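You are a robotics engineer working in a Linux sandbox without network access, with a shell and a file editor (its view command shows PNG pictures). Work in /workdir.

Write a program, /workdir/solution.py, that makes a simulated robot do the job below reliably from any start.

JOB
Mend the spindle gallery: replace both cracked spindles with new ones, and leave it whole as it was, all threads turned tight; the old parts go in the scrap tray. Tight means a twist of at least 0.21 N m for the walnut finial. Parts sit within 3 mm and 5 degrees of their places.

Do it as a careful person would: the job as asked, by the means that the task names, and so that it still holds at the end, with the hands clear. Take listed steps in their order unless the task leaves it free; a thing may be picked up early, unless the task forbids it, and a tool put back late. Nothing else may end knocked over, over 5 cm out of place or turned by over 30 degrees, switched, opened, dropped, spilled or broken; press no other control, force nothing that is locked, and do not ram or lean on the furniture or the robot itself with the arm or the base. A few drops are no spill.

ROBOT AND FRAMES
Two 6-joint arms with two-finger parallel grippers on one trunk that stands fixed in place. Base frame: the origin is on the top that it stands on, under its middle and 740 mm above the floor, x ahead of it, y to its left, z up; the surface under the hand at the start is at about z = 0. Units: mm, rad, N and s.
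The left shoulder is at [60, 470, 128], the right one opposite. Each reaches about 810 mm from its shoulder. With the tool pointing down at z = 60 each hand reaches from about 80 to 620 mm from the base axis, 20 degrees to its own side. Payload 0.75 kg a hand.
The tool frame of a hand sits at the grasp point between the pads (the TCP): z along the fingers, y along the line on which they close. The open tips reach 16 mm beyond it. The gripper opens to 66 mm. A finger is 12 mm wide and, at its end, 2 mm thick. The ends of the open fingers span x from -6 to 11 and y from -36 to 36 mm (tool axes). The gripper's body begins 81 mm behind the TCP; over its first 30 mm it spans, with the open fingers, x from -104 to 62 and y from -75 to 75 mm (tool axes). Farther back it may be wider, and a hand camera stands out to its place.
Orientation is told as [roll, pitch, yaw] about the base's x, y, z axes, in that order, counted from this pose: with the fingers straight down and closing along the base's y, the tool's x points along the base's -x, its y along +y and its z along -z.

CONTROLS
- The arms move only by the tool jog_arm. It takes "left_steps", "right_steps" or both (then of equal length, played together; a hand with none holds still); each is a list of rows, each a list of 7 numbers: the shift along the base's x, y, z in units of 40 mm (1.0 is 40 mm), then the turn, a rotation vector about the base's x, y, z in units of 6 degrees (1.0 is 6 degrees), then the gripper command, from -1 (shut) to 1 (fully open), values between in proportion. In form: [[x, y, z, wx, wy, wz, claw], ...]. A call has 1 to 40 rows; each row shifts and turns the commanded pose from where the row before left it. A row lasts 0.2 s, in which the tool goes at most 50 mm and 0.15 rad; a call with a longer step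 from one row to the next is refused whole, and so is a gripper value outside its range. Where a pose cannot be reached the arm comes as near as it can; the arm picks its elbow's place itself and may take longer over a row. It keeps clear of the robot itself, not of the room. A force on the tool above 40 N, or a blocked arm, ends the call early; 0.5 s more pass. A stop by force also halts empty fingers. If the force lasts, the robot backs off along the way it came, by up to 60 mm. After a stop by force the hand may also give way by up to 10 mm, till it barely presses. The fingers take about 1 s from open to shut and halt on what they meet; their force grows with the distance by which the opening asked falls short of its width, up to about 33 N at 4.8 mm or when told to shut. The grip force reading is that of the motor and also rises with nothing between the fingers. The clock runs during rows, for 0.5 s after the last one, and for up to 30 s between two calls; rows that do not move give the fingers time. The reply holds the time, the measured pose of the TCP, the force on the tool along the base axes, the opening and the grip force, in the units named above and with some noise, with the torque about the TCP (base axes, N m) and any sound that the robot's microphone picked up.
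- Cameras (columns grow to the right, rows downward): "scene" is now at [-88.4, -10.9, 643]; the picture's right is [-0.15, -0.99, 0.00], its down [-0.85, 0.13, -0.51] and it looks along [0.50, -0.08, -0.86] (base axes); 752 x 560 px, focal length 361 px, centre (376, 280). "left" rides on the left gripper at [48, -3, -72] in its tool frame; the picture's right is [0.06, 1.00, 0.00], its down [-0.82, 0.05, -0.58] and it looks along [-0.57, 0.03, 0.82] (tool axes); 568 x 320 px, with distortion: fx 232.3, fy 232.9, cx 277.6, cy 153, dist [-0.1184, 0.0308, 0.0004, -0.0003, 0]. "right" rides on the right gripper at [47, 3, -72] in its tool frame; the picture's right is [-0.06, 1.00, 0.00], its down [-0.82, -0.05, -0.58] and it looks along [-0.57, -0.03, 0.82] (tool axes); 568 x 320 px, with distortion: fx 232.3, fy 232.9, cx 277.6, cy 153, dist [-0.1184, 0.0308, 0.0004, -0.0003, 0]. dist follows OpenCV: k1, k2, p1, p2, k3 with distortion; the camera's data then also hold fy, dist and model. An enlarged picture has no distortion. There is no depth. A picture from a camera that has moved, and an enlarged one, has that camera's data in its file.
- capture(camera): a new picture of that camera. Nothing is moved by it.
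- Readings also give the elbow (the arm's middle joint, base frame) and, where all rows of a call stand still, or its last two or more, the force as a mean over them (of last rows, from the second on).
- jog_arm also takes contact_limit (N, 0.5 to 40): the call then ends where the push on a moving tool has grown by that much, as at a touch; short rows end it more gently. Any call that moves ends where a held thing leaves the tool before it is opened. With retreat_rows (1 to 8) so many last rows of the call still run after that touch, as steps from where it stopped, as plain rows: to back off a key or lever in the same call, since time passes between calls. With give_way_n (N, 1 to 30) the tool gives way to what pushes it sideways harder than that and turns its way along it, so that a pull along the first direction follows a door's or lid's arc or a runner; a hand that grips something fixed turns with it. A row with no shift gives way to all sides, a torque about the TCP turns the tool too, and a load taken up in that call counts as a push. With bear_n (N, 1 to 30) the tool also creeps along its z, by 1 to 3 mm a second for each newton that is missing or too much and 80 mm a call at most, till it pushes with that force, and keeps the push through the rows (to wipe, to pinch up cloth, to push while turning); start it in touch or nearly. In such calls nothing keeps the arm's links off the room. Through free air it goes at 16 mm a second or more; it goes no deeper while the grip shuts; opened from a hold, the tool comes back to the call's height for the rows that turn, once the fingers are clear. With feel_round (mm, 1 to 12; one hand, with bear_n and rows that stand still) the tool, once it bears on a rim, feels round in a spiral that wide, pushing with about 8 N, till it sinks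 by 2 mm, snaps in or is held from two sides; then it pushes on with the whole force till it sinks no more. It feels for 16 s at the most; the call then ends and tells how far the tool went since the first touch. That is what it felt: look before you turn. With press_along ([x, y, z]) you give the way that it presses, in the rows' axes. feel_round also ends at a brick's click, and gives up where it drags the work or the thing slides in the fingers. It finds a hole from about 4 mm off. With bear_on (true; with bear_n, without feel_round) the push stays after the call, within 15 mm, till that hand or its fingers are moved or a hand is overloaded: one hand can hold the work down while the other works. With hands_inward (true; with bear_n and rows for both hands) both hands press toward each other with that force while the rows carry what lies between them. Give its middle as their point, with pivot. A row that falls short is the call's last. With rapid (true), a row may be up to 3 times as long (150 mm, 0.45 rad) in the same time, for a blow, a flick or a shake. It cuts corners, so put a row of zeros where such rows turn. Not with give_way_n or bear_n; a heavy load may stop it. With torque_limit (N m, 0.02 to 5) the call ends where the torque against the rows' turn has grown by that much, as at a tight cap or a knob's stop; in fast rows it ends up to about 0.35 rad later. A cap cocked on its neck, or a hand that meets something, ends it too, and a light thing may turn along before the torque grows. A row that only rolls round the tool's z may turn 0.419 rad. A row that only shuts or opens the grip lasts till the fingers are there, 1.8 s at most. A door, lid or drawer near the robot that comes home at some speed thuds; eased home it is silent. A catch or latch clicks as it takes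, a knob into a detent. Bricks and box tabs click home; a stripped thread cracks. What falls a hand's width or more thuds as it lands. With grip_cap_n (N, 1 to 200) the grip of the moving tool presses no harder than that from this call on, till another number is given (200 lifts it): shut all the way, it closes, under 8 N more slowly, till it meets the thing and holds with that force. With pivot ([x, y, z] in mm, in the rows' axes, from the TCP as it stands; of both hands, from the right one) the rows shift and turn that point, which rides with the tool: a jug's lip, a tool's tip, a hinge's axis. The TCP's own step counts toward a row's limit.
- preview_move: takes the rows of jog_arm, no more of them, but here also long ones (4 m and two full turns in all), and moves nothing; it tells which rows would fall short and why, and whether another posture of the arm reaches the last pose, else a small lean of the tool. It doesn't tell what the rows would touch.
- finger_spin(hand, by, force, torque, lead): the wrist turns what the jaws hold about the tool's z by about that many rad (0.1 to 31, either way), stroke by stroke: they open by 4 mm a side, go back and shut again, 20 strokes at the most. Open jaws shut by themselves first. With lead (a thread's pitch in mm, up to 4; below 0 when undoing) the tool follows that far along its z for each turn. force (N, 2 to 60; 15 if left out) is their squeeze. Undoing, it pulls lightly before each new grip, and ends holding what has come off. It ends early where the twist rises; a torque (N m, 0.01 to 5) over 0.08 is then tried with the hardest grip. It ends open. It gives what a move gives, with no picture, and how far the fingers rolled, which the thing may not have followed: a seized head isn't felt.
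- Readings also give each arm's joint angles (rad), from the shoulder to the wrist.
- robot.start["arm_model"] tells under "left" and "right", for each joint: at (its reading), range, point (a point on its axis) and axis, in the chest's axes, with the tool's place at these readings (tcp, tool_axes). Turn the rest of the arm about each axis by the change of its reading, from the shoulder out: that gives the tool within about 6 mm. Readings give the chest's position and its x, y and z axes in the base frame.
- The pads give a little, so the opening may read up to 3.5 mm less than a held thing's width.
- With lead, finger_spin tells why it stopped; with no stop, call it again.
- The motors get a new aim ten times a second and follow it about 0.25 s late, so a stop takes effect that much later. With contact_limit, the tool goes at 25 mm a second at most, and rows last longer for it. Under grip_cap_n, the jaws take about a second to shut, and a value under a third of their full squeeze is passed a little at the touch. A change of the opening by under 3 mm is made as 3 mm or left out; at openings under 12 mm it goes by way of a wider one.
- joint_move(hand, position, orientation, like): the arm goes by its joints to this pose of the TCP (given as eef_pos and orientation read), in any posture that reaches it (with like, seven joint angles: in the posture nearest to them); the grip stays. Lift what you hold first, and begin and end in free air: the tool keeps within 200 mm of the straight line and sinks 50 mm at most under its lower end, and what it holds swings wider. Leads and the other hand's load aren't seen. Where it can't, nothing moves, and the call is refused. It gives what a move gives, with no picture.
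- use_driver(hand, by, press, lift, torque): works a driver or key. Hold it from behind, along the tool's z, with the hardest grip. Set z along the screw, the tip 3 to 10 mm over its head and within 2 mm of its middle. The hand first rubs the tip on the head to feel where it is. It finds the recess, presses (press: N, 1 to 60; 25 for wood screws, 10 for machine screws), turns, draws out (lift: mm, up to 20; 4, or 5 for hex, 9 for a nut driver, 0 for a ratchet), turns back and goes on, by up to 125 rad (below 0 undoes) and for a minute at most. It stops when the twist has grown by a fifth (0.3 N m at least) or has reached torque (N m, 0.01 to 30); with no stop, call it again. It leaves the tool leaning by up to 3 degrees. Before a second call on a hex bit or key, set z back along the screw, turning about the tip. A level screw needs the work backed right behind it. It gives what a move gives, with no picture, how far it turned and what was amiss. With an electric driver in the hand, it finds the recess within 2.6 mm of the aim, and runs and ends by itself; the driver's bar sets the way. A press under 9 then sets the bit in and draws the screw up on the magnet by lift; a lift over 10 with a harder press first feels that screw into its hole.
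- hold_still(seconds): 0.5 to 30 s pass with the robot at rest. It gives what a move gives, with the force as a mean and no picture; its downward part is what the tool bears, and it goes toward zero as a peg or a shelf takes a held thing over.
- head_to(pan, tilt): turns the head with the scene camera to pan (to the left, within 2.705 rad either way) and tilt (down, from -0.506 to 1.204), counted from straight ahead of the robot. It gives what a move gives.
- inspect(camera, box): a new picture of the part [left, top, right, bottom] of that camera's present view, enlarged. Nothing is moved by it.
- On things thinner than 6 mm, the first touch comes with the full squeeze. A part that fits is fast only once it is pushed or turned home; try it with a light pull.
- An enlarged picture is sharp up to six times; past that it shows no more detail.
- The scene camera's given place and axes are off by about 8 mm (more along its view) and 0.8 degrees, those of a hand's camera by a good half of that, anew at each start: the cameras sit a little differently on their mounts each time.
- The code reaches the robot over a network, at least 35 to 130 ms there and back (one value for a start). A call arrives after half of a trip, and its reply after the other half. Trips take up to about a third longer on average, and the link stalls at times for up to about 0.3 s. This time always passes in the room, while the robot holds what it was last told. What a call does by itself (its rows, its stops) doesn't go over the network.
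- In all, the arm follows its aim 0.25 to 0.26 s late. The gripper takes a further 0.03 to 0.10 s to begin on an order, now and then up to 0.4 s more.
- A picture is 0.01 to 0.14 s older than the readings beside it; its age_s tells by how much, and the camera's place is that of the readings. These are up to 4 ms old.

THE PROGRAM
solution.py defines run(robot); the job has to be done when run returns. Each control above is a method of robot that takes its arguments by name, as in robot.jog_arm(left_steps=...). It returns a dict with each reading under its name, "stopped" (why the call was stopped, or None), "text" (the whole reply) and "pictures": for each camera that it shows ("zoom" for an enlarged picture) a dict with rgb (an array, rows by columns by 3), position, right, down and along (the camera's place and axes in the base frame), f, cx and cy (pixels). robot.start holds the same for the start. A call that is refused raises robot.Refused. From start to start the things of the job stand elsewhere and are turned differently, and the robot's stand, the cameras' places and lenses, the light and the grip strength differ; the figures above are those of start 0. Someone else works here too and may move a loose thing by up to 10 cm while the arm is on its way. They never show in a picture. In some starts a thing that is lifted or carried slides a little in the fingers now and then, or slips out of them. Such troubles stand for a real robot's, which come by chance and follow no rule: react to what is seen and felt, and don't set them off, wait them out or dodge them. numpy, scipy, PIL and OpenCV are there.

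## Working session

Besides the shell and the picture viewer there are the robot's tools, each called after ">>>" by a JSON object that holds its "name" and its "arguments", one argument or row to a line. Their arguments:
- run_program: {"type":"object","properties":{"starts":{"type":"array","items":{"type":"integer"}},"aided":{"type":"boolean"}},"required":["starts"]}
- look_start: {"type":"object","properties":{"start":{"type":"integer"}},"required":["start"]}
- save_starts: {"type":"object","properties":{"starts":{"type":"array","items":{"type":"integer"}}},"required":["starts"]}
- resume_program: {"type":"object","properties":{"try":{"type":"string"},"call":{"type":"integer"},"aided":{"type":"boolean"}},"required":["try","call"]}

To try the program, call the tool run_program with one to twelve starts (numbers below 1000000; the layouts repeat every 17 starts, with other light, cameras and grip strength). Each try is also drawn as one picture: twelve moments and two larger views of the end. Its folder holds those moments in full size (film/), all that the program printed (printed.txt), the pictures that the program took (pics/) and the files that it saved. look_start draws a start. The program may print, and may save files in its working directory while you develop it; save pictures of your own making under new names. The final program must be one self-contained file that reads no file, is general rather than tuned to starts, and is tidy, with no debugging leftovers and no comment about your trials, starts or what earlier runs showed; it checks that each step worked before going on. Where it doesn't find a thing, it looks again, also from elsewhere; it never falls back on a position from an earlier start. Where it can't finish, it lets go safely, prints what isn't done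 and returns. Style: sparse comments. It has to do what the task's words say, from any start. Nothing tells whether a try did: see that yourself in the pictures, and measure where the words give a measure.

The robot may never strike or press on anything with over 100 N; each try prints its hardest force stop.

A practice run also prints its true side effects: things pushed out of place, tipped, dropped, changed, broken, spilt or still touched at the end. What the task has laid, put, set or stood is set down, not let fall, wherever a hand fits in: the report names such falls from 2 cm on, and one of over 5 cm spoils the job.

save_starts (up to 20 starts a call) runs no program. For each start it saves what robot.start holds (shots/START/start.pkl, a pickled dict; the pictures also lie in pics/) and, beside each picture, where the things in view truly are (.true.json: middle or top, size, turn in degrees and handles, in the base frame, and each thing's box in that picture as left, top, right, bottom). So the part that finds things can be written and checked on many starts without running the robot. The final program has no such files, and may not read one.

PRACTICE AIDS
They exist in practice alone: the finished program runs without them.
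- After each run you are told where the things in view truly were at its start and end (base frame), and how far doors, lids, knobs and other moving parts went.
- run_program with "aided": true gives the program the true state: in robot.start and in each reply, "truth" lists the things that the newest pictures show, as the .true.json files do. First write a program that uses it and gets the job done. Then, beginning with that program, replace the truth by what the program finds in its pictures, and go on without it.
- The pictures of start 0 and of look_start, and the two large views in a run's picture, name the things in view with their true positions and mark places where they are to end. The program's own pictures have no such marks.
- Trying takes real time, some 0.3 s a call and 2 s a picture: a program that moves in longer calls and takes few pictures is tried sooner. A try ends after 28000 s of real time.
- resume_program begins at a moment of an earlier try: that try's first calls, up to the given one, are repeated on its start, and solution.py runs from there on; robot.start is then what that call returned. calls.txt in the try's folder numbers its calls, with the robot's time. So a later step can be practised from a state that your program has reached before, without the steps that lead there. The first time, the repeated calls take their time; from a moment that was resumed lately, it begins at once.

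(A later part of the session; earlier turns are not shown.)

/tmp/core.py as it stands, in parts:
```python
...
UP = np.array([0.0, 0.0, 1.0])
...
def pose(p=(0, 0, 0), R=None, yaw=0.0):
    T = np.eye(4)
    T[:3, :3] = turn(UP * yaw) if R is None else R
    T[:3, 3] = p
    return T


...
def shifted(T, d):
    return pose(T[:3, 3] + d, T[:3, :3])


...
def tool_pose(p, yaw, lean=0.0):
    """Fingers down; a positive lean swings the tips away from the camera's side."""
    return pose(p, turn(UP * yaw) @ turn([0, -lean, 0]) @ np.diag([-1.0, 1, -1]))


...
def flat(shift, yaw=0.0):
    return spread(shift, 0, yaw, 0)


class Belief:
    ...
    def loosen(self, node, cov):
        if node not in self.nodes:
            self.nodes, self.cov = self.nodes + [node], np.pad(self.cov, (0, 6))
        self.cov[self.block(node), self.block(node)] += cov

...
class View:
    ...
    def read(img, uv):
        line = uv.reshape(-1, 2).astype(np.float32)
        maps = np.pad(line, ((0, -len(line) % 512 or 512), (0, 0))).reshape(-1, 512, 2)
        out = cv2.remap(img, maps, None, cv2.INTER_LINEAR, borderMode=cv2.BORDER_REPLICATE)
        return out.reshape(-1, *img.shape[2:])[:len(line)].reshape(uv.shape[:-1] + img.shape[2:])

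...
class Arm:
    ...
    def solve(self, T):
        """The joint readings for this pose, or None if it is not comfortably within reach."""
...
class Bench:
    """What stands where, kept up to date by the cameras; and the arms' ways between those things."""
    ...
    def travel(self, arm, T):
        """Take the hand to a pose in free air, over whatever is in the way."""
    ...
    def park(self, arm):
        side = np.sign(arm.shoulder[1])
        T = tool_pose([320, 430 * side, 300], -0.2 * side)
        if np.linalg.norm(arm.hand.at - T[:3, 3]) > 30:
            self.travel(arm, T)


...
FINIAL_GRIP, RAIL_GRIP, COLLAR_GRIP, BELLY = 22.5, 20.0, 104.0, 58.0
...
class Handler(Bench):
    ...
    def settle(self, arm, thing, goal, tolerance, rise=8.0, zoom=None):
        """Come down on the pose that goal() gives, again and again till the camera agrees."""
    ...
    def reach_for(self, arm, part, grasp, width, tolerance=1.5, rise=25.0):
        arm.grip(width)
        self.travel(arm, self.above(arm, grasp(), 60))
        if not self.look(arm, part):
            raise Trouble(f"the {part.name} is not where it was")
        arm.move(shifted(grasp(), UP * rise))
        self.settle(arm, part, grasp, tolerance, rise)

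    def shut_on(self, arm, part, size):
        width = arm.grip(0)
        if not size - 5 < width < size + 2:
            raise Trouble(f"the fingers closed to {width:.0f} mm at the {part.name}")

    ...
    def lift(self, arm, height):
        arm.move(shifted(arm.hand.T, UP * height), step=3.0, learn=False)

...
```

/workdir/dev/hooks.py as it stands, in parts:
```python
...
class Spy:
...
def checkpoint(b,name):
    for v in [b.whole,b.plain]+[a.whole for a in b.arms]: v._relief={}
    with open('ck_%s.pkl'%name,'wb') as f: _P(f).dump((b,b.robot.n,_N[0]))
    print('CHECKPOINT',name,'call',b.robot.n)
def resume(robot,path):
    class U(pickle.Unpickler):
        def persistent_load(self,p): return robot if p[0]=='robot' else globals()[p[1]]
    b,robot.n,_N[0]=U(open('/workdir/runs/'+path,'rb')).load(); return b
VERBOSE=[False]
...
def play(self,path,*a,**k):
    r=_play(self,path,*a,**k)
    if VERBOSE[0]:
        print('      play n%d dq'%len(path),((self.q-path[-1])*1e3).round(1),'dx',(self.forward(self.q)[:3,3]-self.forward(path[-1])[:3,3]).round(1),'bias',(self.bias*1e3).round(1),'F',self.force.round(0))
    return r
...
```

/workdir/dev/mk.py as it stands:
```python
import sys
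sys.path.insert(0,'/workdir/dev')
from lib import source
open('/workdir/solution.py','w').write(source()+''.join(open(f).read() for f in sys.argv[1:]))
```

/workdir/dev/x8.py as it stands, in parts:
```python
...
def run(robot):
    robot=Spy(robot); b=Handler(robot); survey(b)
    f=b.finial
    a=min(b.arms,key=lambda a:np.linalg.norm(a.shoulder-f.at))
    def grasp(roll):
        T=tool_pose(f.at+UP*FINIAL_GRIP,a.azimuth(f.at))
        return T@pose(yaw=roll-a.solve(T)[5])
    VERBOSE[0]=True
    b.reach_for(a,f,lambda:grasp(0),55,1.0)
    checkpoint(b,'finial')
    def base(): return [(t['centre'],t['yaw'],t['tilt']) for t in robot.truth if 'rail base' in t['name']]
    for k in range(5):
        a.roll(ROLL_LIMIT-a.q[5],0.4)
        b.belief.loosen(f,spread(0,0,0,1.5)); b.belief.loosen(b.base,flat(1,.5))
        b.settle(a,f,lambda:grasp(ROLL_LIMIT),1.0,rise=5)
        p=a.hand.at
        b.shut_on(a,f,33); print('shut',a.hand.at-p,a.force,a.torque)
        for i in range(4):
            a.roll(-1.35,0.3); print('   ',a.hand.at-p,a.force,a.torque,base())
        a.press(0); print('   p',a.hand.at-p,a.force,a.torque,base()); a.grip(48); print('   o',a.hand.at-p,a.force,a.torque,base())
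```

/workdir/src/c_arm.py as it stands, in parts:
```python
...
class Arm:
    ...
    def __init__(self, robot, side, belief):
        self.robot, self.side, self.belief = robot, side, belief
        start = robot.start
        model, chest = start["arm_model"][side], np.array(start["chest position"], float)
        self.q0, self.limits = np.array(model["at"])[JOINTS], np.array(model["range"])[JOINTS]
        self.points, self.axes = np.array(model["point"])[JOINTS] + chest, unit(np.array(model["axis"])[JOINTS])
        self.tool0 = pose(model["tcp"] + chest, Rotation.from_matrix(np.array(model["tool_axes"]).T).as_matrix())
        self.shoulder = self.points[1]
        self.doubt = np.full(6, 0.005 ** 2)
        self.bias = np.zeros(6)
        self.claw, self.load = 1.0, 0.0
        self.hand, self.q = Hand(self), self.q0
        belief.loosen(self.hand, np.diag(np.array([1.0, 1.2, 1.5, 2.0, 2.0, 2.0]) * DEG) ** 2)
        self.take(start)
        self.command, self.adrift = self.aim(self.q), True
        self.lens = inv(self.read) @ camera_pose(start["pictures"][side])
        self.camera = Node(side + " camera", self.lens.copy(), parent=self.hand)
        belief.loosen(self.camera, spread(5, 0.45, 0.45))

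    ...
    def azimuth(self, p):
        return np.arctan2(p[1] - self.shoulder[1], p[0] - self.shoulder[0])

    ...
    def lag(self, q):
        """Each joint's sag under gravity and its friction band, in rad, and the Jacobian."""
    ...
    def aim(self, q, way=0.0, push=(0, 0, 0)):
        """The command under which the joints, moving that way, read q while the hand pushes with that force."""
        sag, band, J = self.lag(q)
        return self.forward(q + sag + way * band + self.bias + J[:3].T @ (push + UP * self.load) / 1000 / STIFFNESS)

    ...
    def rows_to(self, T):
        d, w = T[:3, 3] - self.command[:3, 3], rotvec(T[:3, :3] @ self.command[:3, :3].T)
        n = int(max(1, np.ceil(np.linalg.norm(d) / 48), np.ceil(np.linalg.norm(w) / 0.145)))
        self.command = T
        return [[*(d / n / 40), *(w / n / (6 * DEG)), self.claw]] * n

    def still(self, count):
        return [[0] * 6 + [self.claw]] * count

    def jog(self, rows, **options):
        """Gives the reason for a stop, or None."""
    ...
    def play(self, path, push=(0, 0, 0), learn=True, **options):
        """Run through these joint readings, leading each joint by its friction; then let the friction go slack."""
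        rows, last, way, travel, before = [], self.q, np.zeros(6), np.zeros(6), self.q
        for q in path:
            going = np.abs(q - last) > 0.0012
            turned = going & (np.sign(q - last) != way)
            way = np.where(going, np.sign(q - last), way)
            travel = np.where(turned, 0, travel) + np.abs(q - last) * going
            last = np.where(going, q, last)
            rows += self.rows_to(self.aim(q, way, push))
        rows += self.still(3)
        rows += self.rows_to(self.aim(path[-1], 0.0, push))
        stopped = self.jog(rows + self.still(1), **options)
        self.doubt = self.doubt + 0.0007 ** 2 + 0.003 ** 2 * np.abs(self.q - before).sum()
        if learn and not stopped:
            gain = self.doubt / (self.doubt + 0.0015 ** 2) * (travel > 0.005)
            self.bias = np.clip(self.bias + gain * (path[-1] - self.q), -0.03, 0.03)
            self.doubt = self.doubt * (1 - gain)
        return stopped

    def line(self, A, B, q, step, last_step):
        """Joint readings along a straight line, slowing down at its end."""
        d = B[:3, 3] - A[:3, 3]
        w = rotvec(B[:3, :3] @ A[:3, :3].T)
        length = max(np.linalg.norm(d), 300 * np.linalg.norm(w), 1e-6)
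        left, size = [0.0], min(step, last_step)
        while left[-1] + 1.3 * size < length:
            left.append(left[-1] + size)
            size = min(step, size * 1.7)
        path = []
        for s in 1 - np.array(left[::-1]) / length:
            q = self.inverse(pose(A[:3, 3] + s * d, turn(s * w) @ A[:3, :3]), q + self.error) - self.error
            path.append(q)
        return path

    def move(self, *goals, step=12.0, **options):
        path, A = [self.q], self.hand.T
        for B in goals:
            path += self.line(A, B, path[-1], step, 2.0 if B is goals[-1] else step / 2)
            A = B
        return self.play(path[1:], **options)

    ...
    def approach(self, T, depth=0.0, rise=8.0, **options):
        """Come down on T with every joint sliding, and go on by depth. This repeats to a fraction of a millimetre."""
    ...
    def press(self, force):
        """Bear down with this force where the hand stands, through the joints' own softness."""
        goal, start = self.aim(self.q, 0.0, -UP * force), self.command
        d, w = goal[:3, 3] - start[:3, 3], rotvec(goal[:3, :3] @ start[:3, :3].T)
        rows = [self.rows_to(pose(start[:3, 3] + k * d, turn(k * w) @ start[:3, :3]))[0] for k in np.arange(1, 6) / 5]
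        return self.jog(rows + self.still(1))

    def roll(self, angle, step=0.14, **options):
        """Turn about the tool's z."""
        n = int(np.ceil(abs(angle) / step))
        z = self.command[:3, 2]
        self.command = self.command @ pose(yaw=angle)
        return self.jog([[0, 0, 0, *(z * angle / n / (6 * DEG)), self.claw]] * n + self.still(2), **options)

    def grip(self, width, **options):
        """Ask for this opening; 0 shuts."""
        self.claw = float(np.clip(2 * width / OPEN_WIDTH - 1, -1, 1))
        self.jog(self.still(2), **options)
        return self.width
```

```bash
cd /workdir && grep -v "^  fit" runs/019_start0/printed.txt | cut -c1-200 | sed -n 7,52p
```

```text
      play n27 dq [ -4.4 -11.1   6.9   2.1  -0.9  -1.8] dx [ 0.8 -2.4  3.4] bias [-5.1  6.9 -9.6  1.2  4.6 -1.8] F [ 0. -1. -2.]
      play n6 dq [-5.8  0.6 -3.6  2.5 -0.5 -1.2] dx [ 2.4 -0.2  0.8] bias [ 0.4  6.5 -6.9  1.2  5.  -1.8] F [1. 1. 1.]
      play n24 dq [  2.1   3.2 -15.7   0.6   4.   -2.7] dx [-0.   2.8  3.2] bias [-1.   6.5  2.9  0.7  2.5  0.4] F [ 1. -2. -0.]
   miss [-0.6   2.96  3.17]
      play n24 dq [ 1.8  9.2  2.2  0.7 -1.7  2.4] dx [-0.8  0.6 -5.1] bias [-1.9  6.5  1.7  0.3  3.4 -0.9] F [ 4. 10.  5.]
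   miss [-1.01  0.63 -5.11]
      play n24 dq [ 2.2  0.9  4.  -0.2 -0.4  2. ] dx [-1.2 -0.3 -1.7] bias [-2.9  6.5 -0.1  0.4  3.5 -1.8] F [1. 4. 0.]
   miss [-1.08 -0.18 -1.63]
      play n24 dq [-0.8  2.4 -0.1  2.4  4.5 -3.2] dx [-0.4 -0.7 -1.2] bias [-2.6  6.5 -0.  -0.6  1.6 -0.5] F [2. 6. 1.]
   miss [-0.39 -0.69 -1.25]
CHECKPOINT finial call 18
      play n11 dq [ 1.3  2.   2.6 -2.6  4.9 -2.9] dx [-0.7 -1.3 -1.8] bias [-3.1  5.  -1.1  0.5 -0.4  0.7] F [ 5. 12.  2.]
   miss [-0.39 -0.43 -1.37]
shut [ 0.3 -0.2 -0.1] [0.56 2.07 0.28] [ 0.25 -0.03  0.02]
    [ 0.2  -1.   -0.07] [-0.64 -3.12 -0.33] [ 0.07  0.12 -0.02] [([257.0, -35.0, 77.0], 17.0, 0)]
    [-0.2  -0.59 -0.18] [0.44 1.57 1.05] [ 0.28 -0.21 -0.07] [([257.0, -36.0, 77.0], 18.0, 0)]
    [-0.9  -0.58 -0.08] [0.72 3.5  2.26] [-0.18  0.01 -0.03] [([257.0, -36.0, 77.0], 18.0, 0)]
    [-0.5  -1.09  0.03] [3.38 9.48 5.74] [-0.43  0.04 -0.04] [([258.0, -35.0, 77.0], 18.0, 0)]
   p [-0.5  -1.08  0.02] [ 4.3 11.2  3.6] [-0.25  0.21 -0.04] [([258.0, -35.0, 77.0], 18.0, 0)]
   o [-0.5  -1.09 -0.27] [4.01 9.11 3.2 ] [-0.04  0.1   0.02] [([258.0, -35.0, 77.0], 18.0, 0)]
      play n11 dq [-1.   2.3 -3.  -0.1  6.4 -2.1] dx [ 0.2 -0.7 -0.3] bias [-2.7  3.8  0.2  0.5 -3.1  1.6] F [3. 7. 2.]
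Traceback (most recent call last):
  File "solution.py", line 1283, in run
    b.settle(a,f,lambda:grasp(ROLL_LIMIT),1.0,rise=5)
    ~~~~~~~~^^^^^^^^^^^^^^^^^^^^^^^^^^^^^^^^^^^^^^^^^
  File "solution.py", line 1113, in settle
    raise Trouble(f"the {thing.name} is not where it was")
<run_path>.Trouble: the finial is not where it was
```

```bash
cd /workdir && python3 - <<'E'
p='src/c_arm.py'; s=open(p).read()
s=s.replace("""        self.doubt = np.full(6, 0.005 ** 2)
        self.bias = np.zeros(6)
""","""        self.bias, self.friction = np.zeros(6), np.ones(6)
        self.doubt = np.tile(np.diag([0.005, 0.3]) ** 2, (6, 1, 1))
""")
s=s.replace("q + sag + way * band + self.bias","q + sag + way * band * self.friction + self.bias")
i=s.index("        rows, last, way, travel, before"); j=s.index("    def line(")
s=s[:i]+'''        rows, last, way, before = [], self.q, np.zeros(6), self.q
        for q in path:
            going = (np.sign(q - last) == way) | (np.abs(q - last) > 0.0012)
            way, last = np.where(going, np.sign(q - last), way), np.where(going, q, last)
            rows += self.rows_to(self.aim(last, way, push))
        rows += self.still(3)
        rows += self.rows_to(self.aim(last, 0.0, push))
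        stopped = self.jog(rows + self.still(1), **options)
        self.doubt += np.diag([0.0007, 0.02]) ** 2 + np.diag([0.003, 0.05]) ** 2 * np.abs(self.q - before).sum()
        if learn and not stopped:
            self.learn(last, way)
        return stopped

    def learn(self, q, way):
        """Correct each joint's offset and friction by how far it ended from q, moving that way."""
        band = self.lag(q)[1]
        for j in np.flatnonzero(way):
            h = np.array([1.0, way[j] * band[j]])
            gain = self.doubt[j] @ h / (h @ self.doubt[j] @ h + 0.0012 ** 2)
            bias, friction = np.array([self.bias[j], self.friction[j]]) + gain * (q[j] - self.q[j])
            self.bias[j], self.friction[j] = np.clip(bias, -0.03, 0.03), np.clip(friction, 0.3, 2.5)
            self.doubt[j] -= np.outer(gain, h @ self.doubt[j])

'''+s[j:]
open(p,'w').write(s)
p='dev/hooks.py'; s=open(p).read()
s=s.replace("'F',self.force.round(0))","'fr',self.friction.round(2))")
open(p,'w').write(s)
E
cat > dev/x9.py <<'E'

def run(robot):
    robot=Spy(robot); b=Bench(robot); rng=np.random.default_rng(0); VERBOSE[0]=True
    b.placed=[b.stand]
    for a in b.arms: b.park(a)
    E={}
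    def rep(tag): e=a.hand.at-T[:3,3]; E.setdefault(tag,[]).append(e); print('%-10s'%tag,e)
    for a,p in ((b.right,[258,-34,240]),(b.left,[200,200,220]),(b.right,[200,-250,100]),(b.left,[230,20,240]),(b.right,[350,-200,60]),(b.left,[340,200,190])):
        T=tool_pose(p,a.azimuth(p)); b.travel(a,T); rep('travel')
        for i,r in enumerate((25,25,8,8,0,0)):
            a.approach(T,rise=r); rep('appr%d_%d'%(r,i%2))
        for i in range(3):
            T=shifted(T,rng.normal(0,2,3)*[1,1,0]); a.move(T); rep('small')
            a.move(T); rep('again')
        T0=T
        for i in range(4):
            T=shifted(T0,UP*(-10 if i%2==0 else 0)); a.move(T,step=3); rep('vert')
        b.park(a)
    for k,v in E.items(): v=np.array(v); print('SUM',k,'lat rms %.2f max %.2f z rms %.2f'%(np.sqrt((v[:,:2]**2).sum(1).mean()),np.hypot(*v[:,:2].T).max(),np.sqrt((v[:,2]**2).mean())))
E
python3 dev/mk.py dev/hooks.py dev/x9.py
```

```text
(no output)
```

>>> {"name": "run_program", "arguments": {
  "starts": [0]
}}

```text
start 0: the program ran to its end; ended at 380 s after 112 calls; force stops 0; side effects: none; picture: runs/020_start0/film.png
truly, at the start (base frame, mm): oak rail base middle [258.0, -34.0, 77.0], turned -51.0 degrees; oak spindle middle [178.0, 64.0, 78.0], turned -51.0 degrees; oak spindle middle [205.0, 232.0, 70.0], turned -90.0 degrees; oak spindle middle [231.0, -1.0, 78.0], turned -51.0 degrees; oak spindle middle [205.0, 182.0, 70.0], turned -90.0 degrees; oak spindle middle [311.0, -99.0, 78.0], turned -51.0 degrees; oak spindle middle [337.0, -131.0, 78.0], turned -51.0 degrees; oak handrail middle [258.0, -34.0, 135.0], turned -51.0 degrees; walnut finial middle [258.0, -34.0, 161.0], turned -51.0 degrees; cracked spindle middle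 [205.0, 31.0, 78.0], turned -51.0 degrees; cracked spindle middle [284.0, -66.0, 78.0], turned -51.0 degrees; scrap tray top [319.0, -339.0, 4.0], turned -102.0 degrees; spindle holder middle [274.0, 207.0, 11.0], turned -90.0 degrees; leaflet middle [571.0, 58.0, 133.0], turned -106.0 degrees; scrap tray middle [319.0, -339.0, 15.0], turned -102.0 degrees
truly, at the end (base frame, mm): oak rail base middle [261.0, -32.0, 77.0], turned -49.0 degrees; oak spindle middle [178.0, 63.0, 78.0], turned -49.0 degrees; oak spindle middle [205.0, 232.0, 70.0], turned -90.0 degrees; oak spindle middle [234.0, 0.0, 78.0], turned -49.0 degrees; oak spindle middle [205.0, 182.0, 70.0], turned -90.0 degrees; oak spindle middle [317.0, -95.0, 78.0], turned -49.0 degrees; oak spindle middle [345.0, -127.0, 78.0], turned -49.0 degrees; oak handrail middle [261.0, -32.0, 135.0], turned -49.0 degrees; walnut finial middle [261.0, -32.0, 161.0], turned -49.0 degrees; cracked spindle middle [206.0, 31.0, 78.0], turned -49.0 degrees; cracked spindle middle [289.0, -64.0, 78.0], turned -49.0 degrees; scrap tray top [319.0, -339.0, 4.0], turned -102.0 degrees; scrap tray middle [319.0, -339.0, 15.0], turned -102.0 degrees; walnut brace middle [333.0, 575.0, 18.0], turned -90.0 degrees; walnut brace middle [295.0, 575.0, 18.0], turned -90.0 degrees; walnut brace middle [371.0, 575.0, 18.0], turned -90.0 degrees
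7]
appr0_0    [-0.   0.9 -1.3]
      play n8 dq [-0.2 -2.9  4.7  0.  -3.9 -3.4] dx [-0.3  0.4 -0.3] bias [-4.6 -3.2 -1.2  0.7  2.5 -2. ] fr [0.95 1.   1.82 1.22 0.68 1.57]
appr0_1    [-0.3  0.4 -0.3]
      play n1 dq [-1.2  0.8 -5.4  2.  -0.4 -0.5] dx [ 1.  -0.9  1.3] bias [-4.  -3.6  1.3  0.7  2.7 -2. ] fr [0.88 1.02 1.83 1.22 0.68 1.57]
small      [ 1.03 -0.92  1.3 ]
      play n1 dq [-1.3 -0.3  2.8  0.  -2.4 -0.5] dx [ 0.2  0.5 -0.7] bias [-4.  -3.6  0.   0.7  2.7 -2. ] fr [0.88 1.02 1.82 1.22 0.68 1.57]
again      [ 0.23  0.48 -0.7 ]
      play n2 dq [-0.3  0.  -1.4  2.   1.4  0.4] dx [-0.2 -0.2  0.4] bias [-3.9 -3.6  0.7  0.7  1.9 -2.3] fr [0.87 1.02 1.78 1.22 0.68 1.59]
small      [-0.18 -0.25  0.4 ]
      play n1 dq [-1.  -0.3  5.4  2.  -3.1 -0.4] dx [-0.5  0.5 -1.5] bias [-3.9 -3.6 -1.7 -0.5  3.4 -2.3] fr [0.87 1.02 1.68 1.26 0.59 1.59]
again      [-0.48  0.45 -1.5 ]
      play n1 dq [ 0.6 -3.8  0.9 -2.  -1.1  1.7] dx [-0.1  0.3  1.2] bias [-4.2 -1.7 -2.2  0.5  3.9 -3.3] fr [0.85 0.97 1.67 1.24 0.6  1.54]
small      [-0.06  0.26  1.2 ]
      play n1 dq [-0.1 -3.5  0.5 -2.  -2.   1. ] dx [0.3 0.3 1.2] bias [-4.2 -0.2 -2.2  1.5  3.9 -3.7] fr [0.85 1.02 1.67 1.33 0.6  1.58]
again      [0.34 0.26 1.2 ]
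      play n4 dq [-1.2  3.  -2.2  2.  -0.8 -0.6] dx [ 0.6 -0.5 -0.5] bias [-4.2 -1.6 -0.8  0.4  4.4 -3.7] fr [0.85 0.99 1.68 1.29 0.59 1.58]
vert       [ 0.64 -0.54 -0.5 ]
      play n4 dq [-0.7  0.  -5.7  0.   2.7  0.2] dx [ 0.7 -0.3  1.7] bias [-4.2 -1.6  2.4  0.3  2.9 -3.7] fr [0.85 0.99 1.54 1.29 0.55 1.58]
vert       [ 0.74 -0.34  1.7 ]
      play n4 dq [ 0.1 -2.   6.6 -0.  -0.6  0.9] dx [-1.2  1.1 -1.2] bias [-4.2 -0.6 -1.2  0.3  3.2 -3.7] fr [0.85 1.01 1.44 1.29 0.54 1.58]
vert       [-1.16  1.06 -1.2 ]
      play n4 dq [-0.2 -0.9  2.8  0.  -4.9  0.7] dx [ 0.2 -0.1 -0.5] bias [-4.2 -0.2 -2.8  0.3  5.9 -3.7] fr [0.85 1.   1.49 1.29 0.62 1.58]
vert       [ 0.24 -0.14 -0.5 ]
      play n11 dq [-0.4 -5.4  2.4  0.1  0.9 -6.4] dx [-1.4  0.3  0.7] bias [-3.9  4.4 -4.9  0.3  5.1  2.1] fr [0.85 0.98 1.48 1.29 0.61 1.56]
SUM travel lat rms 2.46 max 3.69 z rms 2.44
SUM appr25_0 lat rms 1.71 max 2.62 z rms 1.29
SUM appr25_1 lat rms 0.92 max 1.41 z rms 0.80
SUM appr8_0 lat rms 1.16 max 1.75 z rms 1.43
SUM appr8_1 lat rms 0.79 max 1.35 z rms 0.97
SUM appr0_0 lat rms 0.90 max 1.39 z rms 1.29
SUM appr0_1 lat rms 0.81 max 1.02 z rms 0.98
SUM small lat rms 1.00 max 2.44 z rms 1.14
SUM again lat rms 0.72 max 1.36 z rms 1.27
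SUM vert lat rms 0.98 max 1.86 z rms 1.95
```

```bash
cd /workdir && cut -c1-200 runs/020_start0/printed.txt | grep play | sed -n 3,40p
```

```text
      play n27 dq [ -9.7  -1.8 -13.2   5.2  10.   -7.1] dx [ 3.1 -2.   4.7] bias [ 2.2 -0.9  6.6  0.3 -6.  -0.1] fr [0.86 0.99 0.64 1.08 1.01 1.08]
      play n24 dq [  5.1  -2.6   5.6  -0.  -10.    2.5] dx [-1.8  1.9 -0.4] bias [-0.8  0.4  3.6  0.3 -0.5 -1.6] fr [0.53 0.93 0.3  1.09 0.3  1.07]
      play n24 dq [ 1.8 -1.3  3.2  2.1 -4.9 -0.3] dx [-1.   0.9 -0.3] bias [-1.7  0.9  2.2 -0.7  1.5 -1.5] fr [0.47 0.91 0.3  1.02 0.3  1.07]
      play n13 dq [ 2.5  6.3  0.7 -3.1 -4.9 -0.8] dx [ 0.1  1.7 -3.2] bias [-2.9 -1.5  1.9  0.8  3.6 -1.1] fr [0.43 0.96 0.3  1.07 0.3  1.07]
      play n13 dq [ 1.8  2.2 -9.4  2.1  5.2 -0.3] dx [-1.   0.9  1.7] bias [-3.8 -2.3  6.4 -0.2  1.2 -1. ] fr [0.42 0.98 0.38 1.05 0.35 1.07]
      play n8 dq [ 0.9  3.1  1.1  0.  -0.2  4.3] dx [-0.3  0.4 -1.8] bias [-4.3 -3.8  5.9 -0.3  1.3 -3.1] fr [0.41 0.92 0.38 1.05 0.36 1.07]
      play n8 dq [ 0.4 -2.9  4.4 -2.1  0.5 -4.7] dx [-0.2 -1.   0.1] bias [-4.4 -2.7  3.7  0.7  1.1 -0.8] fr [0.41 0.95 0.36 1.06 0.34 1.07]
      play n1 dq [ 1.1 -1.2 -2.5  1.   6.7  5.8] dx [-1.2 -0.7  1.3] bias [-4.4 -2.2  5.   0.2  1.1 -3.7] fr [0.41 0.96 0.3  1.06 0.34 1.07]
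      play n1 dq [ 0.4 -1.8  2.7  2.1 -2.8 -2.7] dx [-0.6  0.3  0.1] bias [-4.4 -2.2  3.8  0.2  2.6 -2.3] fr [0.41 0.96 0.3  1.06 0.3  0.87]
      play n1 dq [ 0.8  2.7 -2.3 -2.1  1.6 -0.3] dx [ 0.1  0.2 -0.6] bias [-4.9 -3.5  4.8  1.4  2.6 -2.2] fr [0.45 1.   0.33 0.93 0.3  0.88]
      play n1 dq [ 0.5  1.2  2.5 -0.  -1.7 -0.1] dx [-0.2  0.2 -1.3] bias [-4.9 -4.   3.7  1.4  3.6 -2.2] fr [0.45 1.01 0.31 0.93 0.3  0.88]
      play n2 dq [ 0.4  2.9  2.8 -0.   3.3 -0.2] dx [-0.5 -0.6 -2.2] bias [-5.2 -5.3  2.2  1.4  1.8 -2.1] fr [0.46 0.97 0.4  0.93 0.3  0.88]
      play n2 dq [-0.5 -3.7  2.   2.1  1.7 -0.6] dx [-0.6 -0.9  1.2] bias [-5.2 -3.8  1.3  1.4  1.  -2.1] fr [0.46 0.93 0.43 0.93 0.34 0.88]
      play n4 dq [-2.8 -3.9  1.7  4.1 -4.7 -0.6] dx [0.6 0.  1.4] bias [-5.2 -1.8  0.4 -1.5  3.7 -2.1] fr [0.46 0.9  0.4  1.03 0.3  0.88]
      play n3 dq [-1.8 -4.2  7.6 -3.1 -1.4 -1.1] dx [ 0.8 -1.7 -0.2] bias [-3.9  0.4 -4.1  0.4  4.6 -2.1] fr [0.51 0.95 0.53 1.   0.33 0.88]
      play n4 dq [-1.8 -2.  -2.2  3.1 -0.8 -1.7] dx [0.3 0.1 1.6] bias [-2.8  1.4 -2.8 -1.4  5.  -2.1] fr [0.53 0.93 0.57 0.88 0.32 0.88]
      play n3 dq [ 1.3 -2.5  0.  -1.   0.5 -1.5] dx [-0.6 -0.2  1.2] bias [-3.6  2.7 -2.8 -0.8  4.8 -0.9] fr [0.53 0.95 0.57 0.85 0.31 0.9 ]
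      play n28 dq [ 2.4 -0.2  5.7 -2.4  1.4  2.9] dx [-1.1 -0.  -1.6] bias [-5.9  2.9 -8.2  1.4  3.4 -3.6] fr [0.53 0.95 0.58 0.84 0.31 0.92]
      play n16 dq [-13.8  -3.4  -4.5   9.1  -3.1  -6.2] dx [2.7 0.  2.4] bias [ 3.9  0.6 -2.9 -2.8  5.   1. ] fr [0.98 0.99 1.21 0.8  0.91 1.1 ]
      play n24 dq [ 4.6  0.2 -1.9 -4.  -0.3  4.7] dx [-0.3 -0.7  0.5] bias [ 1.1  0.5 -1.8 -0.4  5.1 -1.9] fr [0.98 0.98 1.23 0.84 0.91 1.07]
      play n24 dq [ 2.5  2.8 -4.9 -2.   4.  -1.4] dx [-0.1 -0.6  0.6] bias [-0.2 -0.8  0.5  0.7  3.2 -1.2] fr [0.98 0.97 1.27 0.84 0.94 1.07]
      play n13 dq [ 1.   0.6 -3.6 -2.   5.  -0.9] dx [0.  0.2 0.9] bias [-0.7 -1.1  2.2  1.6  0.9 -0.7] fr [0.98 0.97 1.28 0.85 0.96 1.07]
      play n13 dq [-2.1 -1.7  0.7  0.  -2.  -4.1] dx [0.6 0.2 0.3] bias [ 0.3 -0.3  1.9  1.6  1.9  1.2] fr [0.98 0.98 1.28 0.85 0.95 1.08]
      play n8 dq [-1.1 -2.4  5.8  2.  -0.4  1.8] dx [-0.7  1.2 -1. ] bias [ 0.9  0.7 -0.9  0.6  2.   0.4] fr [0.98 0.99 1.27 0.85 0.98 1.08]
      play n8 dq [ 1.3  0.1 -1.4  2.   1.3 -2.8] dx [-0.7 -0.4  0.4] bias [ 0.2  0.7 -0.2 -0.3  1.5  1.7] fr [0.98 0.99 1.27 0.85 0.94 1.08]
      play n1 dq [-4.4 -0.1 -1.2  2.   1.3 -8.5] dx [0.8 0.4 0.4] bias [ 2.3  0.7  0.3 -1.3  0.9  5.7] fr [0.98 0.99 1.27 1.02 0.99 1.08]
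      play n1 dq [ 1.5 -0.5  1.8 -2.1 -6.3  5.6] dx [ 0.3 -0.8 -0.4] bias [ 1.5  0.7 -0.6 -0.3  3.8  2.8] fr [0.98 0.99 1.27 0.94 0.87 1.08]
      play n2 dq [ 3.8 -1.2 -1.5 -2.   2.7  6.9] dx [-0.8 -0.   0.8] bias [-0.5  1.3  0.2  0.7  2.4 -0.9] fr [0.98 0.95 1.27 1.03 0.8  1.08]
      play n1 dq [ 2.  -0.8 -1.2 -2.1 -0.9  5.1] dx [-0.  -0.4  0.6] bias [-1.5  1.3  0.7  1.6  2.8 -3.3] fr [1.16 0.95 1.27 1.08 0.78 1.46]
      play n1 dq [-0.9 -3.6  1.6 -0.1 -2.  -2.9] dx [0.1 0.4 0.6] bias [-1.1  3.   0.7  1.7  2.8 -3.3] fr [1.2  1.02 1.27 1.08 0.78 1.46]
      play n1 dq [-0.6  2.9 -0.2  0.1 -0.6 -2.6] dx [ 0.3 -0.3 -0.8] bias [-1.1  1.9  0.9  1.7  3.2 -1.9] fr [1.2  0.99 1.26 1.08 0.79 1.53]
      play n4 dq [-1.6  0.2  0.1 -0.  -1.3 -3.6] dx [ 0.5 -0.  -0.1] bias [-1.1  1.9  0.8  1.7  3.9  0.1] fr [1.2  0.99 1.25 1.08 0.76 1.58]
      play n4 dq [-2.   0.3  2.   2.  -0.4 -6.1] dx [ 0.   0.4 -0.7] bias [ 0.3  1.7 -0.2  1.7  4.1  3.5] fr [1.23 0.99 1.32 1.08 0.77 1.61]
      play n4 dq [-1.3  2.6 -0.9  2.1  0.3  3.5] dx [ 0.1 -0.3 -0.5] bias [1.1 0.4 0.3 0.2 3.9 1.5] fr [1.24 0.96 1.35 1.14 0.77 1.6 ]
      play n4 dq [ 2.  -0.5  5.1 -1.9 -2.6  0.1] dx [-0.5  0.5 -1.4] bias [-0.1  0.6 -2.5  1.3  5.4  1.5] fr [1.23 0.95 1.48 1.12 0.82 1.61]
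      play n16 dq [-0.8  1.7 -3.3  4.   2.7 -1.9] dx [ 0.1 -0.6  0.5] bias [ 0.7 -0.9  0.5 -2.3  2.9  3.2] fr [1.22 0.96 1.47 1.08 0.81 1.6 ]
      play n15 dq [  1.4   5.  -12.7   4.5   5.7   0.3] dx [0.6 3.1 2.1] bias [-7.2 -1.5  3.4 -2.7 -1.8 -3.9] fr [0.53 0.94 0.66 0.81 0.34 0.92]
      play n24 dq [-2.2 -0.3 -1.1 -2.2 -3.5 -2.2] dx [1.4 0.4 0.4] bias [-5.9 -1.3  4.1 -1.4  0.3 -2.6] fr [0.53 0.94 0.67 0.82 0.33 0.92]
```

```bash
cd /workdir && python3 - <<'E'
p='src/c_arm.py'; s=open(p).read()
s=s.replace("np.diag([0.005, 0.3])","np.diag([0.005, 0.2])").replace("np.diag([0.0007, 0.02]) ** 2 + np.diag([0.003, 0.05])","np.diag([0.0007, 0.01]) ** 2 + np.diag([0.003, 0.02])").replace("@ h + 0.0012 ** 2)","@ h + 0.002 ** 2)").replace("np.clip(friction, 0.3, 2.5)","np.clip(friction, 0.4, 2.0)")
open(p,'w').write(s)
p='dev/x7.py'; s=open(p).read()
i=s.index("    b.reach_for(")
s=s[:i]+'''    b.reach_for(a,f,lambda:grasp(0),55,1.0)
    checkpoint(b,'finial')
    def base(): return [(t['centre'],t['yaw']) for t in robot.truth if 'rail base' in t['name'] or 'finial' in t['name']]
    a.roll(0.1,0.05); print('free +',a.torque); a.roll(-0.1,0.05); print('free -',a.torque)
    p=a.hand.at
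    b.shut_on(a,f,33); print('shut',a.hand.at-p,a.force,a.torque)
    for F,n in ((0,4),(8,6),(16,8),(25,10)):
        a.press(F); print('press',F,a.hand.at-p,a.force)
        for i in range(n):
            a.roll(0.05,0.05); print('   q5 %.3f'%a.q[5],'Mz %.2f'%a.torque[2],a.force,base())
    a.press(0); a.grip(55); b.lift(a,40)
'''
open('dev/x8.py','w').write(s)
E
python3 dev/mk.py dev/hooks.py dev/x8.py
```

```text
(no output)
```

>>> {"name": "run_program", "arguments": {
  "starts": [0],
  "aided": true
}}

```text
start 0: the program ran to its end; ended at 110 s after 54 calls; force stops 1, the hardest at 42 N; side effects: none; picture: runs/021_start0/film.png
truly, at the start (base frame, mm): oak rail base middle [258.0, -34.0, 77.0], turned -51.0 degrees; oak spindle middle [178.0, 64.0, 78.0], turned -51.0 degrees; oak spindle middle [205.0, 232.0, 70.0], turned -90.0 degrees; oak spindle middle [231.0, -1.0, 78.0], turned -51.0 degrees; oak spindle middle [205.0, 182.0, 70.0], turned -90.0 degrees; oak spindle middle [311.0, -99.0, 78.0], turned -51.0 degrees; oak spindle middle [337.0, -131.0, 78.0], turned -51.0 degrees; oak handrail middle [258.0, -34.0, 135.0], turned -51.0 degrees; walnut finial middle [258.0, -34.0, 161.0], turned -51.0 degrees; cracked spindle middle [205.0, 31.0, 78.0], turned -51.0 degrees; cracked spindle middle [284.0, -66.0, 78.0], turned -51.0 degrees; scrap tray top [319.0, -339.0, 4.0], turned -102.0 degrees; spindle holder middle [274.0, 207.0, 11.0], turned -90.0 degrees; leaflet middle [571.0, 58.0, 133.0], turned -106.0 degrees; scrap tray middle [319.0, -339.0, 15.0], turned -102.0 degrees
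truly, at the end (base frame, mm): oak rail base middle [258.0, -33.0, 77.0], turned -82.0 degrees; oak spindle middle [240.0, 92.0, 78.0], turned -82.0 degrees; oak spindle middle [205.0, 232.0, 70.0], turned -90.0 degrees; oak spindle middle [252.0, 8.0, 78.0], turned -82.0 degrees; oak spindle middle [205.0, 182.0, 70.0], turned -90.0 degrees; oak spindle middle [269.0, -116.0, 78.0], turned -82.0 degrees; oak spindle middle [275.0, -158.0, 78.0], turned -82.0 degrees; oak handrail middle [258.0, -33.0, 135.0], turned -82.0 degrees; walnut finial middle [258.0, -33.0, 161.0], turned -110.0 degrees; cracked spindle middle [246.0, 50.0, 78.0], turned -82.0 degrees; cracked spindle middle [263.0, -75.0, 78.0], turned -82.0 degrees; scrap tray top [319.0, -339.0, 4.0], turned -102.0 degrees; spindle holder middle [274.0, 207.0, 11.0], turned -90.0 degrees; walnut brace middle [333.0, 575.0, 18.0], turned -90.0 degrees; walnut brace middle [295.0, 575.0, 18.0], turned -90.0 degrees; walnut brace middle [371.0, 575.0, 18.0], turned -90.0 degrees
, 161.0], -64.0)]
press 16 [ 0.6  -0.32 -6.82] [-1.9 -3.4 26.5]
   q5 0.483 Mz 0.32 [ 2.04  2.69 32.11] [([258.0, -34.0, 77.0], -58.0), ([258.0, -34.0, 161.0], -65.0)]
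   q5 0.529 Mz 0.35 [ 2.21  2.97 32.41] [([258.0, -34.0, 77.0], -58.0), ([258.0, -34.0, 161.0], -68.0)]
   q5 0.578 Mz 0.35 [-2.34 -7.7  24.43] [([258.0, -34.0, 77.0], -58.0), ([258.0, -34.0, 161.0], -71.0)]
   q5 0.623 Mz 0.37 [ 1.05 -1.22 31.13] [([258.0, -34.0, 77.0], -58.0), ([258.0, -34.0, 161.0], -73.0)]
   q5 0.674 Mz 0.40 [ 0.53 -2.9  29.51] [([258.0, -34.0, 77.0], -58.0), ([258.0, -34.0, 161.0], -76.0)]
   q5 0.717 Mz 0.55 [-0.19 -4.12 30.41] [([258.0, -34.0, 77.0], -58.0), ([258.0, -34.0, 161.0], -78.0)]
   q5 0.766 Mz 0.56 [ 1.24 -0.79 34.22] [([258.0, -34.0, 77.0], -58.0), ([258.0, -34.0, 161.0], -80.0)]
   q5 0.816 Mz 0.52 [ 0.37 -2.65 31.52] [([258.0, -34.0, 77.0], -58.0), ([258.0, -34.0, 161.0], -82.0)]
 #41 jog_arm {} [253.8 -27.6 161.1] F[2.2 4.2 4.7] M[0.01 0.17 0.04] w30.9 g33 t91 | stopped in row 6 (right hand): the force on the tool passed its limit at 42 N (the readings are from after the stop); the commanded pose is now the measured one | ["right joints allow a turn about the tool's z of: [2.094, -3.84]", 'stops so far: 1, the hardest at 42 N', 'stopped in row 6 (right hand): the force on the tool passed its limit at 42 N (the readings are from after the stop); the commanded pose is now the measured one']
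press 25 [ 0.19 -0.42 -6.42] [2.2 4.2 4.7]
   q5 0.844 Mz 0.36 [3.79 7.2  7.03] [([257.0, -33.0, 77.0], -59.0), ([257.0, -33.0, 161.0], -84.0)]
   q5 0.905 Mz 0.10 [-3.37 -7.1  -0.04] [([257.0, -33.0, 77.0], -61.0), ([257.0, -33.0, 161.0], -87.0)]
   q5 0.954 Mz 0.24 [-0.49 -1.38  0.13] [([257.0, -33.0, 77.0], -64.0), ([257.0, -33.0, 161.0], -90.0)]
   q5 0.998 Mz 0.28 [-0.59 -1.75  0.15] [([257.0, -33.0, 77.0], -66.0), ([257.0, -33.0, 161.0], -92.0)]
   q5 1.057 Mz 0.23 [-0.54 -1.37  0.42] [([257.0, -33.0, 77.0], -69.0), ([257.0, -33.0, 161.0], -95.0)]
   q5 1.101 Mz 0.19 [-0.38 -1.91  0.5 ] [([256.0, -33.0, 77.0], -71.0), ([256.0, -33.0, 161.0], -98.0)]
   q5 1.155 Mz 0.22 [-1.76 -3.31  0.27] [([257.0, -33.0, 77.0], -74.0), ([257.0, -33.0, 161.0], -101.0)]
   q5 1.213 Mz 0.20 [-2.08 -4.25 -0.05] [([256.0, -33.0, 77.0], -77.0), ([256.0, -33.0, 161.0], -104.0)]
   q5 1.257 Mz 0.20 [-1.87 -3.39  0.3 ] [([257.0, -33.0, 77.0], -79.0), ([257.0, -33.0, 161.0], -107.0)]
   q5 1.304 Mz 0.22 [-0.57 -1.64  0.14] [([257.0, -33.0, 77.0], -82.0), ([257.0, -33.0, 161.0], -110.0)]
```

```bash
cd /workdir && cut -c1-200 runs/021_start0/printed.txt | grep -v "^  fit" | sed -n 7,32p
```

```text
   miss [-0.93  2.66  5.58]
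   miss [-1.53  0.92  0.27]
   miss [-0.71  0.67  0.9 ]
CHECKPOINT finial call 16
free + [-0.1   0.11  0.01]
free - [ 0.12 -0.03 -0.02]
shut [ 0.1 -0.1  0. ] [0.58 0.33 0.28] [0.24 0.07 0.04]
press 0 [ 0.1 -0.1  0. ] [-1.4 -4.1 -0.2]
   q5 0.039 Mz 0.06 [-0.78 -3.28  0.2 ] [([258.0, -34.0, 77.0], -53.0), ([258.0, -34.0, 161.0], -53.0)]
   q5 0.094 Mz 0.05 [-1.88 -4.14 -0.22] [([257.0, -34.0, 77.0], -56.0), ([257.0, -34.0, 161.0], -56.0)]
   q5 0.141 Mz 0.18 [-0.72 -2.57  0.05] [([258.0, -34.0, 77.0], -58.0), ([258.0, -34.0, 161.0], -58.0)]
   q5 0.183 Mz 0.22 [2.86 5.53 2.8 ] [([258.0, -34.0, 77.0], -58.0), ([258.0, -34.0, 161.0], -61.0)]
press 8 [ 0.2  -0.3  -0.28] [-3.8 -7.2  9.6]
   q5 0.216 Mz 0.15 [-3.16 -7.38 10.91] [([258.0, -34.0, 77.0], -58.0), ([258.0, -34.0, 161.0], -61.0)]
   q5 0.267 Mz 0.14 [ 1.32  3.12 14.75] [([258.0, -34.0, 77.0], -58.0), ([258.0, -34.0, 161.0], -61.0)]
   q5 0.327 Mz 0.03 [ 0.44 -0.08 12.69] [([258.0, -34.0, 77.0], -58.0), ([258.0, -34.0, 161.0], -61.0)]
   q5 0.375 Mz 0.07 [-1.95 -6.48  9.15] [([258.0, -34.0, 77.0], -58.0), ([258.0, -34.0, 161.0], -61.0)]
   q5 0.410 Mz 0.25 [-2.81 -8.34  8.33] [([258.0, -34.0, 77.0], -58.0), ([258.0, -34.0, 161.0], -62.0)]
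   q5 0.455 Mz 0.31 [ 0.9   1.39 13.7 ] [([258.0, -34.0, 77.0], -58.0), ([258.0, -34.0, 161.0], -64.0)]
press 16 [ 0.6  -0.32 -6.82] [-1.9 -3.4 26.5]
   q5 0.483 Mz 0.32 [ 2.04  2.69 32.11] [([258.0, -34.0, 77.0], -58.0), ([258.0, -34.0, 161.0], -65.0)]
   q5 0.529 Mz 0.35 [ 2.21  2.97 32.41] [([258.0, -34.0, 77.0], -58.0), ([258.0, -34.0, 161.0], -68.0)]
   q5 0.578 Mz 0.35 [-2.34 -7.7  24.43] [([258.0, -34.0, 77.0], -58.0), ([258.0, -34.0, 161.0], -71.0)]
   q5 0.623 Mz 0.37 [ 1.05 -1.22 31.13] [([258.0, -34.0, 77.0], -58.0), ([258.0, -34.0, 161.0], -73.0)]
   q5 0.674 Mz 0.40 [ 0.53 -2.9  29.51] [([258.0, -34.0, 77.0], -58.0), ([258.0, -34.0, 161.0], -76.0)]
   q5 0.717 Mz 0.55 [-0.19 -4.12 30.41] [([258.0, -34.0, 77.0], -58.0), ([258.0, -34.0, 161.0], -78.0)]
```

```bash
cd /workdir && cat > dev/x8.py <<'E'

def run(robot):
    robot=Spy(robot); b=resume(robot,'021_start0/ck_finial.pkl'); a=b.right; f=b.finial
    def grasp(roll):
        T=tool_pose(f.at+UP*FINIAL_GRIP,a.azimuth(f.at))
        return T@pose(yaw=roll-a.solve(T)[5])
    def base(): return [t['yaw'] for t in robot.truth if 'rail base' in t['name'] or 'finial' in t['name']]
    p=a.hand.at
    b.shut_on(a,f,33); print('shut',a.hand.at-p,a.force,a.torque)
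    for F in (3,5,7,9,11,13):
        a.press(F); print('press',F,a.hand.at-p,a.force); a.jog(a.still(10)); print('     ',a.hand.at-p,a.force)
    a.press(0); a.grip(50); b.belief.loosen(b.base,flat(1,.5)); b.settle(a,f,lambda:grasp(0),1.0)
    p=a.hand.at
    b.shut_on(a,f,33); a.press(4)
    for i in range(24):
        a.roll(0.05,0.05); print('   q5 %.3f'%a.q[5],'Mz %.2f'%a.torque[2],'z %.1f w %.1f'%((a.hand.at-p)[2],a.width),a.force,base())
    a.press(0); a.grip(55); b.lift(a,40)
E
python3 dev/mk.py dev/hooks.py dev/x8.py
```

```text
(no output)
```

>>> {"name": "resume_program", "arguments": {
  "try": "021_start0",
  "call": 16,
  "aided": true
}}

```text
start 0: the program ran to its end; ended at 147 s after 52 calls; force stops 0; side effects: none; picture: runs/022_start0/film.png
truly, at the start (base frame, mm): oak rail base middle [258.0, -34.0, 77.0], turned -51.0 degrees; oak spindle middle [178.0, 64.0, 78.0], turned -51.0 degrees; oak spindle middle [205.0, 232.0, 70.0], turned -90.0 degrees; oak spindle middle [231.0, -1.0, 78.0], turned -51.0 degrees; oak spindle middle [205.0, 182.0, 70.0], turned -90.0 degrees; oak spindle middle [311.0, -99.0, 78.0], turned -51.0 degrees; oak spindle middle [337.0, -131.0, 78.0], turned -51.0 degrees; oak handrail middle [258.0, -34.0, 135.0], turned -51.0 degrees; walnut finial middle [258.0, -34.0, 161.0], turned -51.0 degrees; cracked spindle middle [205.0, 31.0, 78.0], turned -51.0 degrees; cracked spindle middle [284.0, -66.0, 78.0], turned -51.0 degrees; scrap tray top [319.0, -339.0, 4.0], turned -102.0 degrees; spindle holder middle [274.0, 207.0, 11.0], turned -90.0 degrees; leaflet middle [571.0, 58.0, 133.0], turned -106.0 degrees; scrap tray middle [319.0, -339.0, 15.0], turned -102.0 degrees
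truly, at the end (base frame, mm): oak rail base middle [264.0, -34.0, 77.0], turned -53.0 degrees; oak spindle middle [188.0, 67.0, 78.0], turned -53.0 degrees; oak spindle middle [205.0, 232.0, 70.0], turned -90.0 degrees; oak spindle middle [239.0, 0.0, 78.0], turned -53.0 degrees; oak spindle middle [205.0, 182.0, 70.0], turned -90.0 degrees; oak spindle middle [315.0, -101.0, 78.0], turned -53.0 degrees; oak spindle middle [340.0, -134.0, 78.0], turned -53.0 degrees; oak handrail middle [264.0, -34.0, 135.0], turned -53.0 degrees; walnut finial middle [264.0, -34.0, 161.0], turned -70.0 degrees; cracked spindle middle [213.0, 33.0, 78.0], turned -53.0 degrees; cracked spindle middle [289.0, -67.0, 78.0], turned -53.0 degrees; scrap tray top [319.0, -339.0, 4.0], turned -102.0 degrees; spindle holder middle [274.0, 207.0, 11.0], turned -90.0 degrees; walnut brace middle [333.0, 575.0, 18.0], turned -90.0 degrees; walnut brace middle [295.0, 575.0, 18.0], turned -90.0 degrees; walnut brace middle [371.0, 575.0, 18.0], turned -90.0 degrees
4 -0.1] [-0.62  0.16  9.72]
press 7 [ 0.5  -0.4  -0.19] [ 0.8  3.  15.7]
      [ 0.4  -0.4  -0.29] [ 1.22  1.97 14.71]
press 9 [ 0.5  -0.4  -0.29] [-2.5 -2.9 15.9]
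      [ 0.5  -0.4  -0.29] [-1.89 -3.11 15.7 ]
press 11 [ 0.4  -0.2  -1.88] [-2.3 -6.4 15.8]
      [ 0.4  -0.2  -2.08] [-2.51 -5.16 16.07]
press 13 [ 0.5  -0.11 -7.24] [-3.1 -8.2 18.1]
      [ 0.6  -0.12 -7.23] [-2.19 -5.11 19.78]
  fit 15 ['right'] finial 96/0.97 gallery 68/0.62 handrai 127/0.94 spindle 102/0.73 z 0.4
   miss [-0.26  0.74 -2.7 ]
  fit 16 ['right'] finial 93/0.96 gallery 58/0.54 handrai 129/0.93 spindle 107/0.76 z 1.6
   miss [0.01 1.26 1.57]
  fit 17 ['right'] finial 94/0.97 gallery 54/0.50 handrai 129/0.93 spindle 112/0.78 z 2.3
   miss [-0.61  1.02  0.09]
  fit 18 ['right'] finial 95/0.98 gallery 51/0.48 handrai 127/0.92 spindle 116/0.79 z 2.1
   miss [-2.12 -0.16  1.24]
   q5 0.034 Mz 0.20 z -0.5 w 31.8 [-2.34 -6.2   1.17] [-51.0, -53.0]
   q5 0.079 Mz 0.27 z -0.5 w 31.8 [-2.18 -5.92  1.13] [-51.0, -55.0]
   q5 0.135 Mz 0.20 z -0.7 w 31.8 [-0.86 -3.12  2.27] [-51.0, -55.0]
   q5 0.186 Mz 0.15 z -0.9 w 31.8 [ 3.49  6.1  10.86] [-51.0, -55.0]
   q5 0.238 Mz 0.14 z -1.0 w 31.5 [-1.97 -4.35  2.75] [-51.0, -56.0]
   q5 0.285 Mz 0.18 z -1.0 w 31.5 [-1.66 -4.43  2.14] [-51.0, -56.0]
   q5 0.331 Mz 0.24 z -1.1 w 31.5 [-1.81 -4.6   2.31] [-51.0, -56.0]
   q5 0.379 Mz 0.32 z -1.2 w 31.5 [2.31 4.29 8.41] [-51.0, -58.0]
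   q5 0.428 Mz 0.34 z -1.2 w 31.5 [2.36 4.53 8.64] [-51.0, -60.0]
   q5 0.476 Mz 0.37 z -1.3 w 31.5 [2.47 4.   8.2 ] [-51.0, -63.0]
   q5 0.520 Mz 0.45 z -1.3 w 31.5 [2.46 3.84 8.38] [-51.0, -64.0]
   q5 0.570 Mz 0.43 z -1.4 w 31.5 [2.48 3.69 8.37] [-51.0, -66.0]
   q5 0.619 Mz 0.47 z -1.5 w 31.5 [2.04 3.7  8.99] [-51.0, -67.0]
   q5 0.671 Mz 0.44 z -1.3 w 31.8 [-0.45 -0.87  4.88] [-51.0, -68.0]
   q5 0.723 Mz 0.41 z -1.3 w 31.8 [0.17 1.35 7.27] [-51.0, -68.0]
   q5 0.782 Mz 0.29 z -1.5 w 31.8 [-0.65 -0.38  6.27] [-52.0, -69.0]
   q5 0.836 Mz 0.17 z -1.5 w 31.5 [-2.71 -2.99  4.42] [-52.0, -69.0]
   q5 0.877 Mz 0.21 z -1.4 w 31.2 [-3.44 -4.38  3.07] [-52.0, -69.0]
   q5 0.931 Mz 0.29 z -1.5 w 31.2 [-1.91 -1.45  3.94] [-52.0, -70.0]
   q5 0.974 Mz 0.29 z -1.5 w 31.2 [-4.   -4.61  0.92] [-52.0, -70.0]
   q5 1.035 Mz 0.19 z -1.5 w 30.9 [-2.56 -1.3   4.19] [-53.0, -70.0]
   q5 1.093 Mz -0.02 z -1.5 w 30.6 [-1.19  3.71  7.26] [-53.0, -70.0]
   q5 1.146 Mz 0.06 z -1.6 w 29.4 [-1.76  2.68  5.41] [-53.0, -70.0]
   q5 1.197 Mz -0.01 z -1.6 w 28.8 [-1.8   3.83  6.5 ] [-53.0, -70.0]
```

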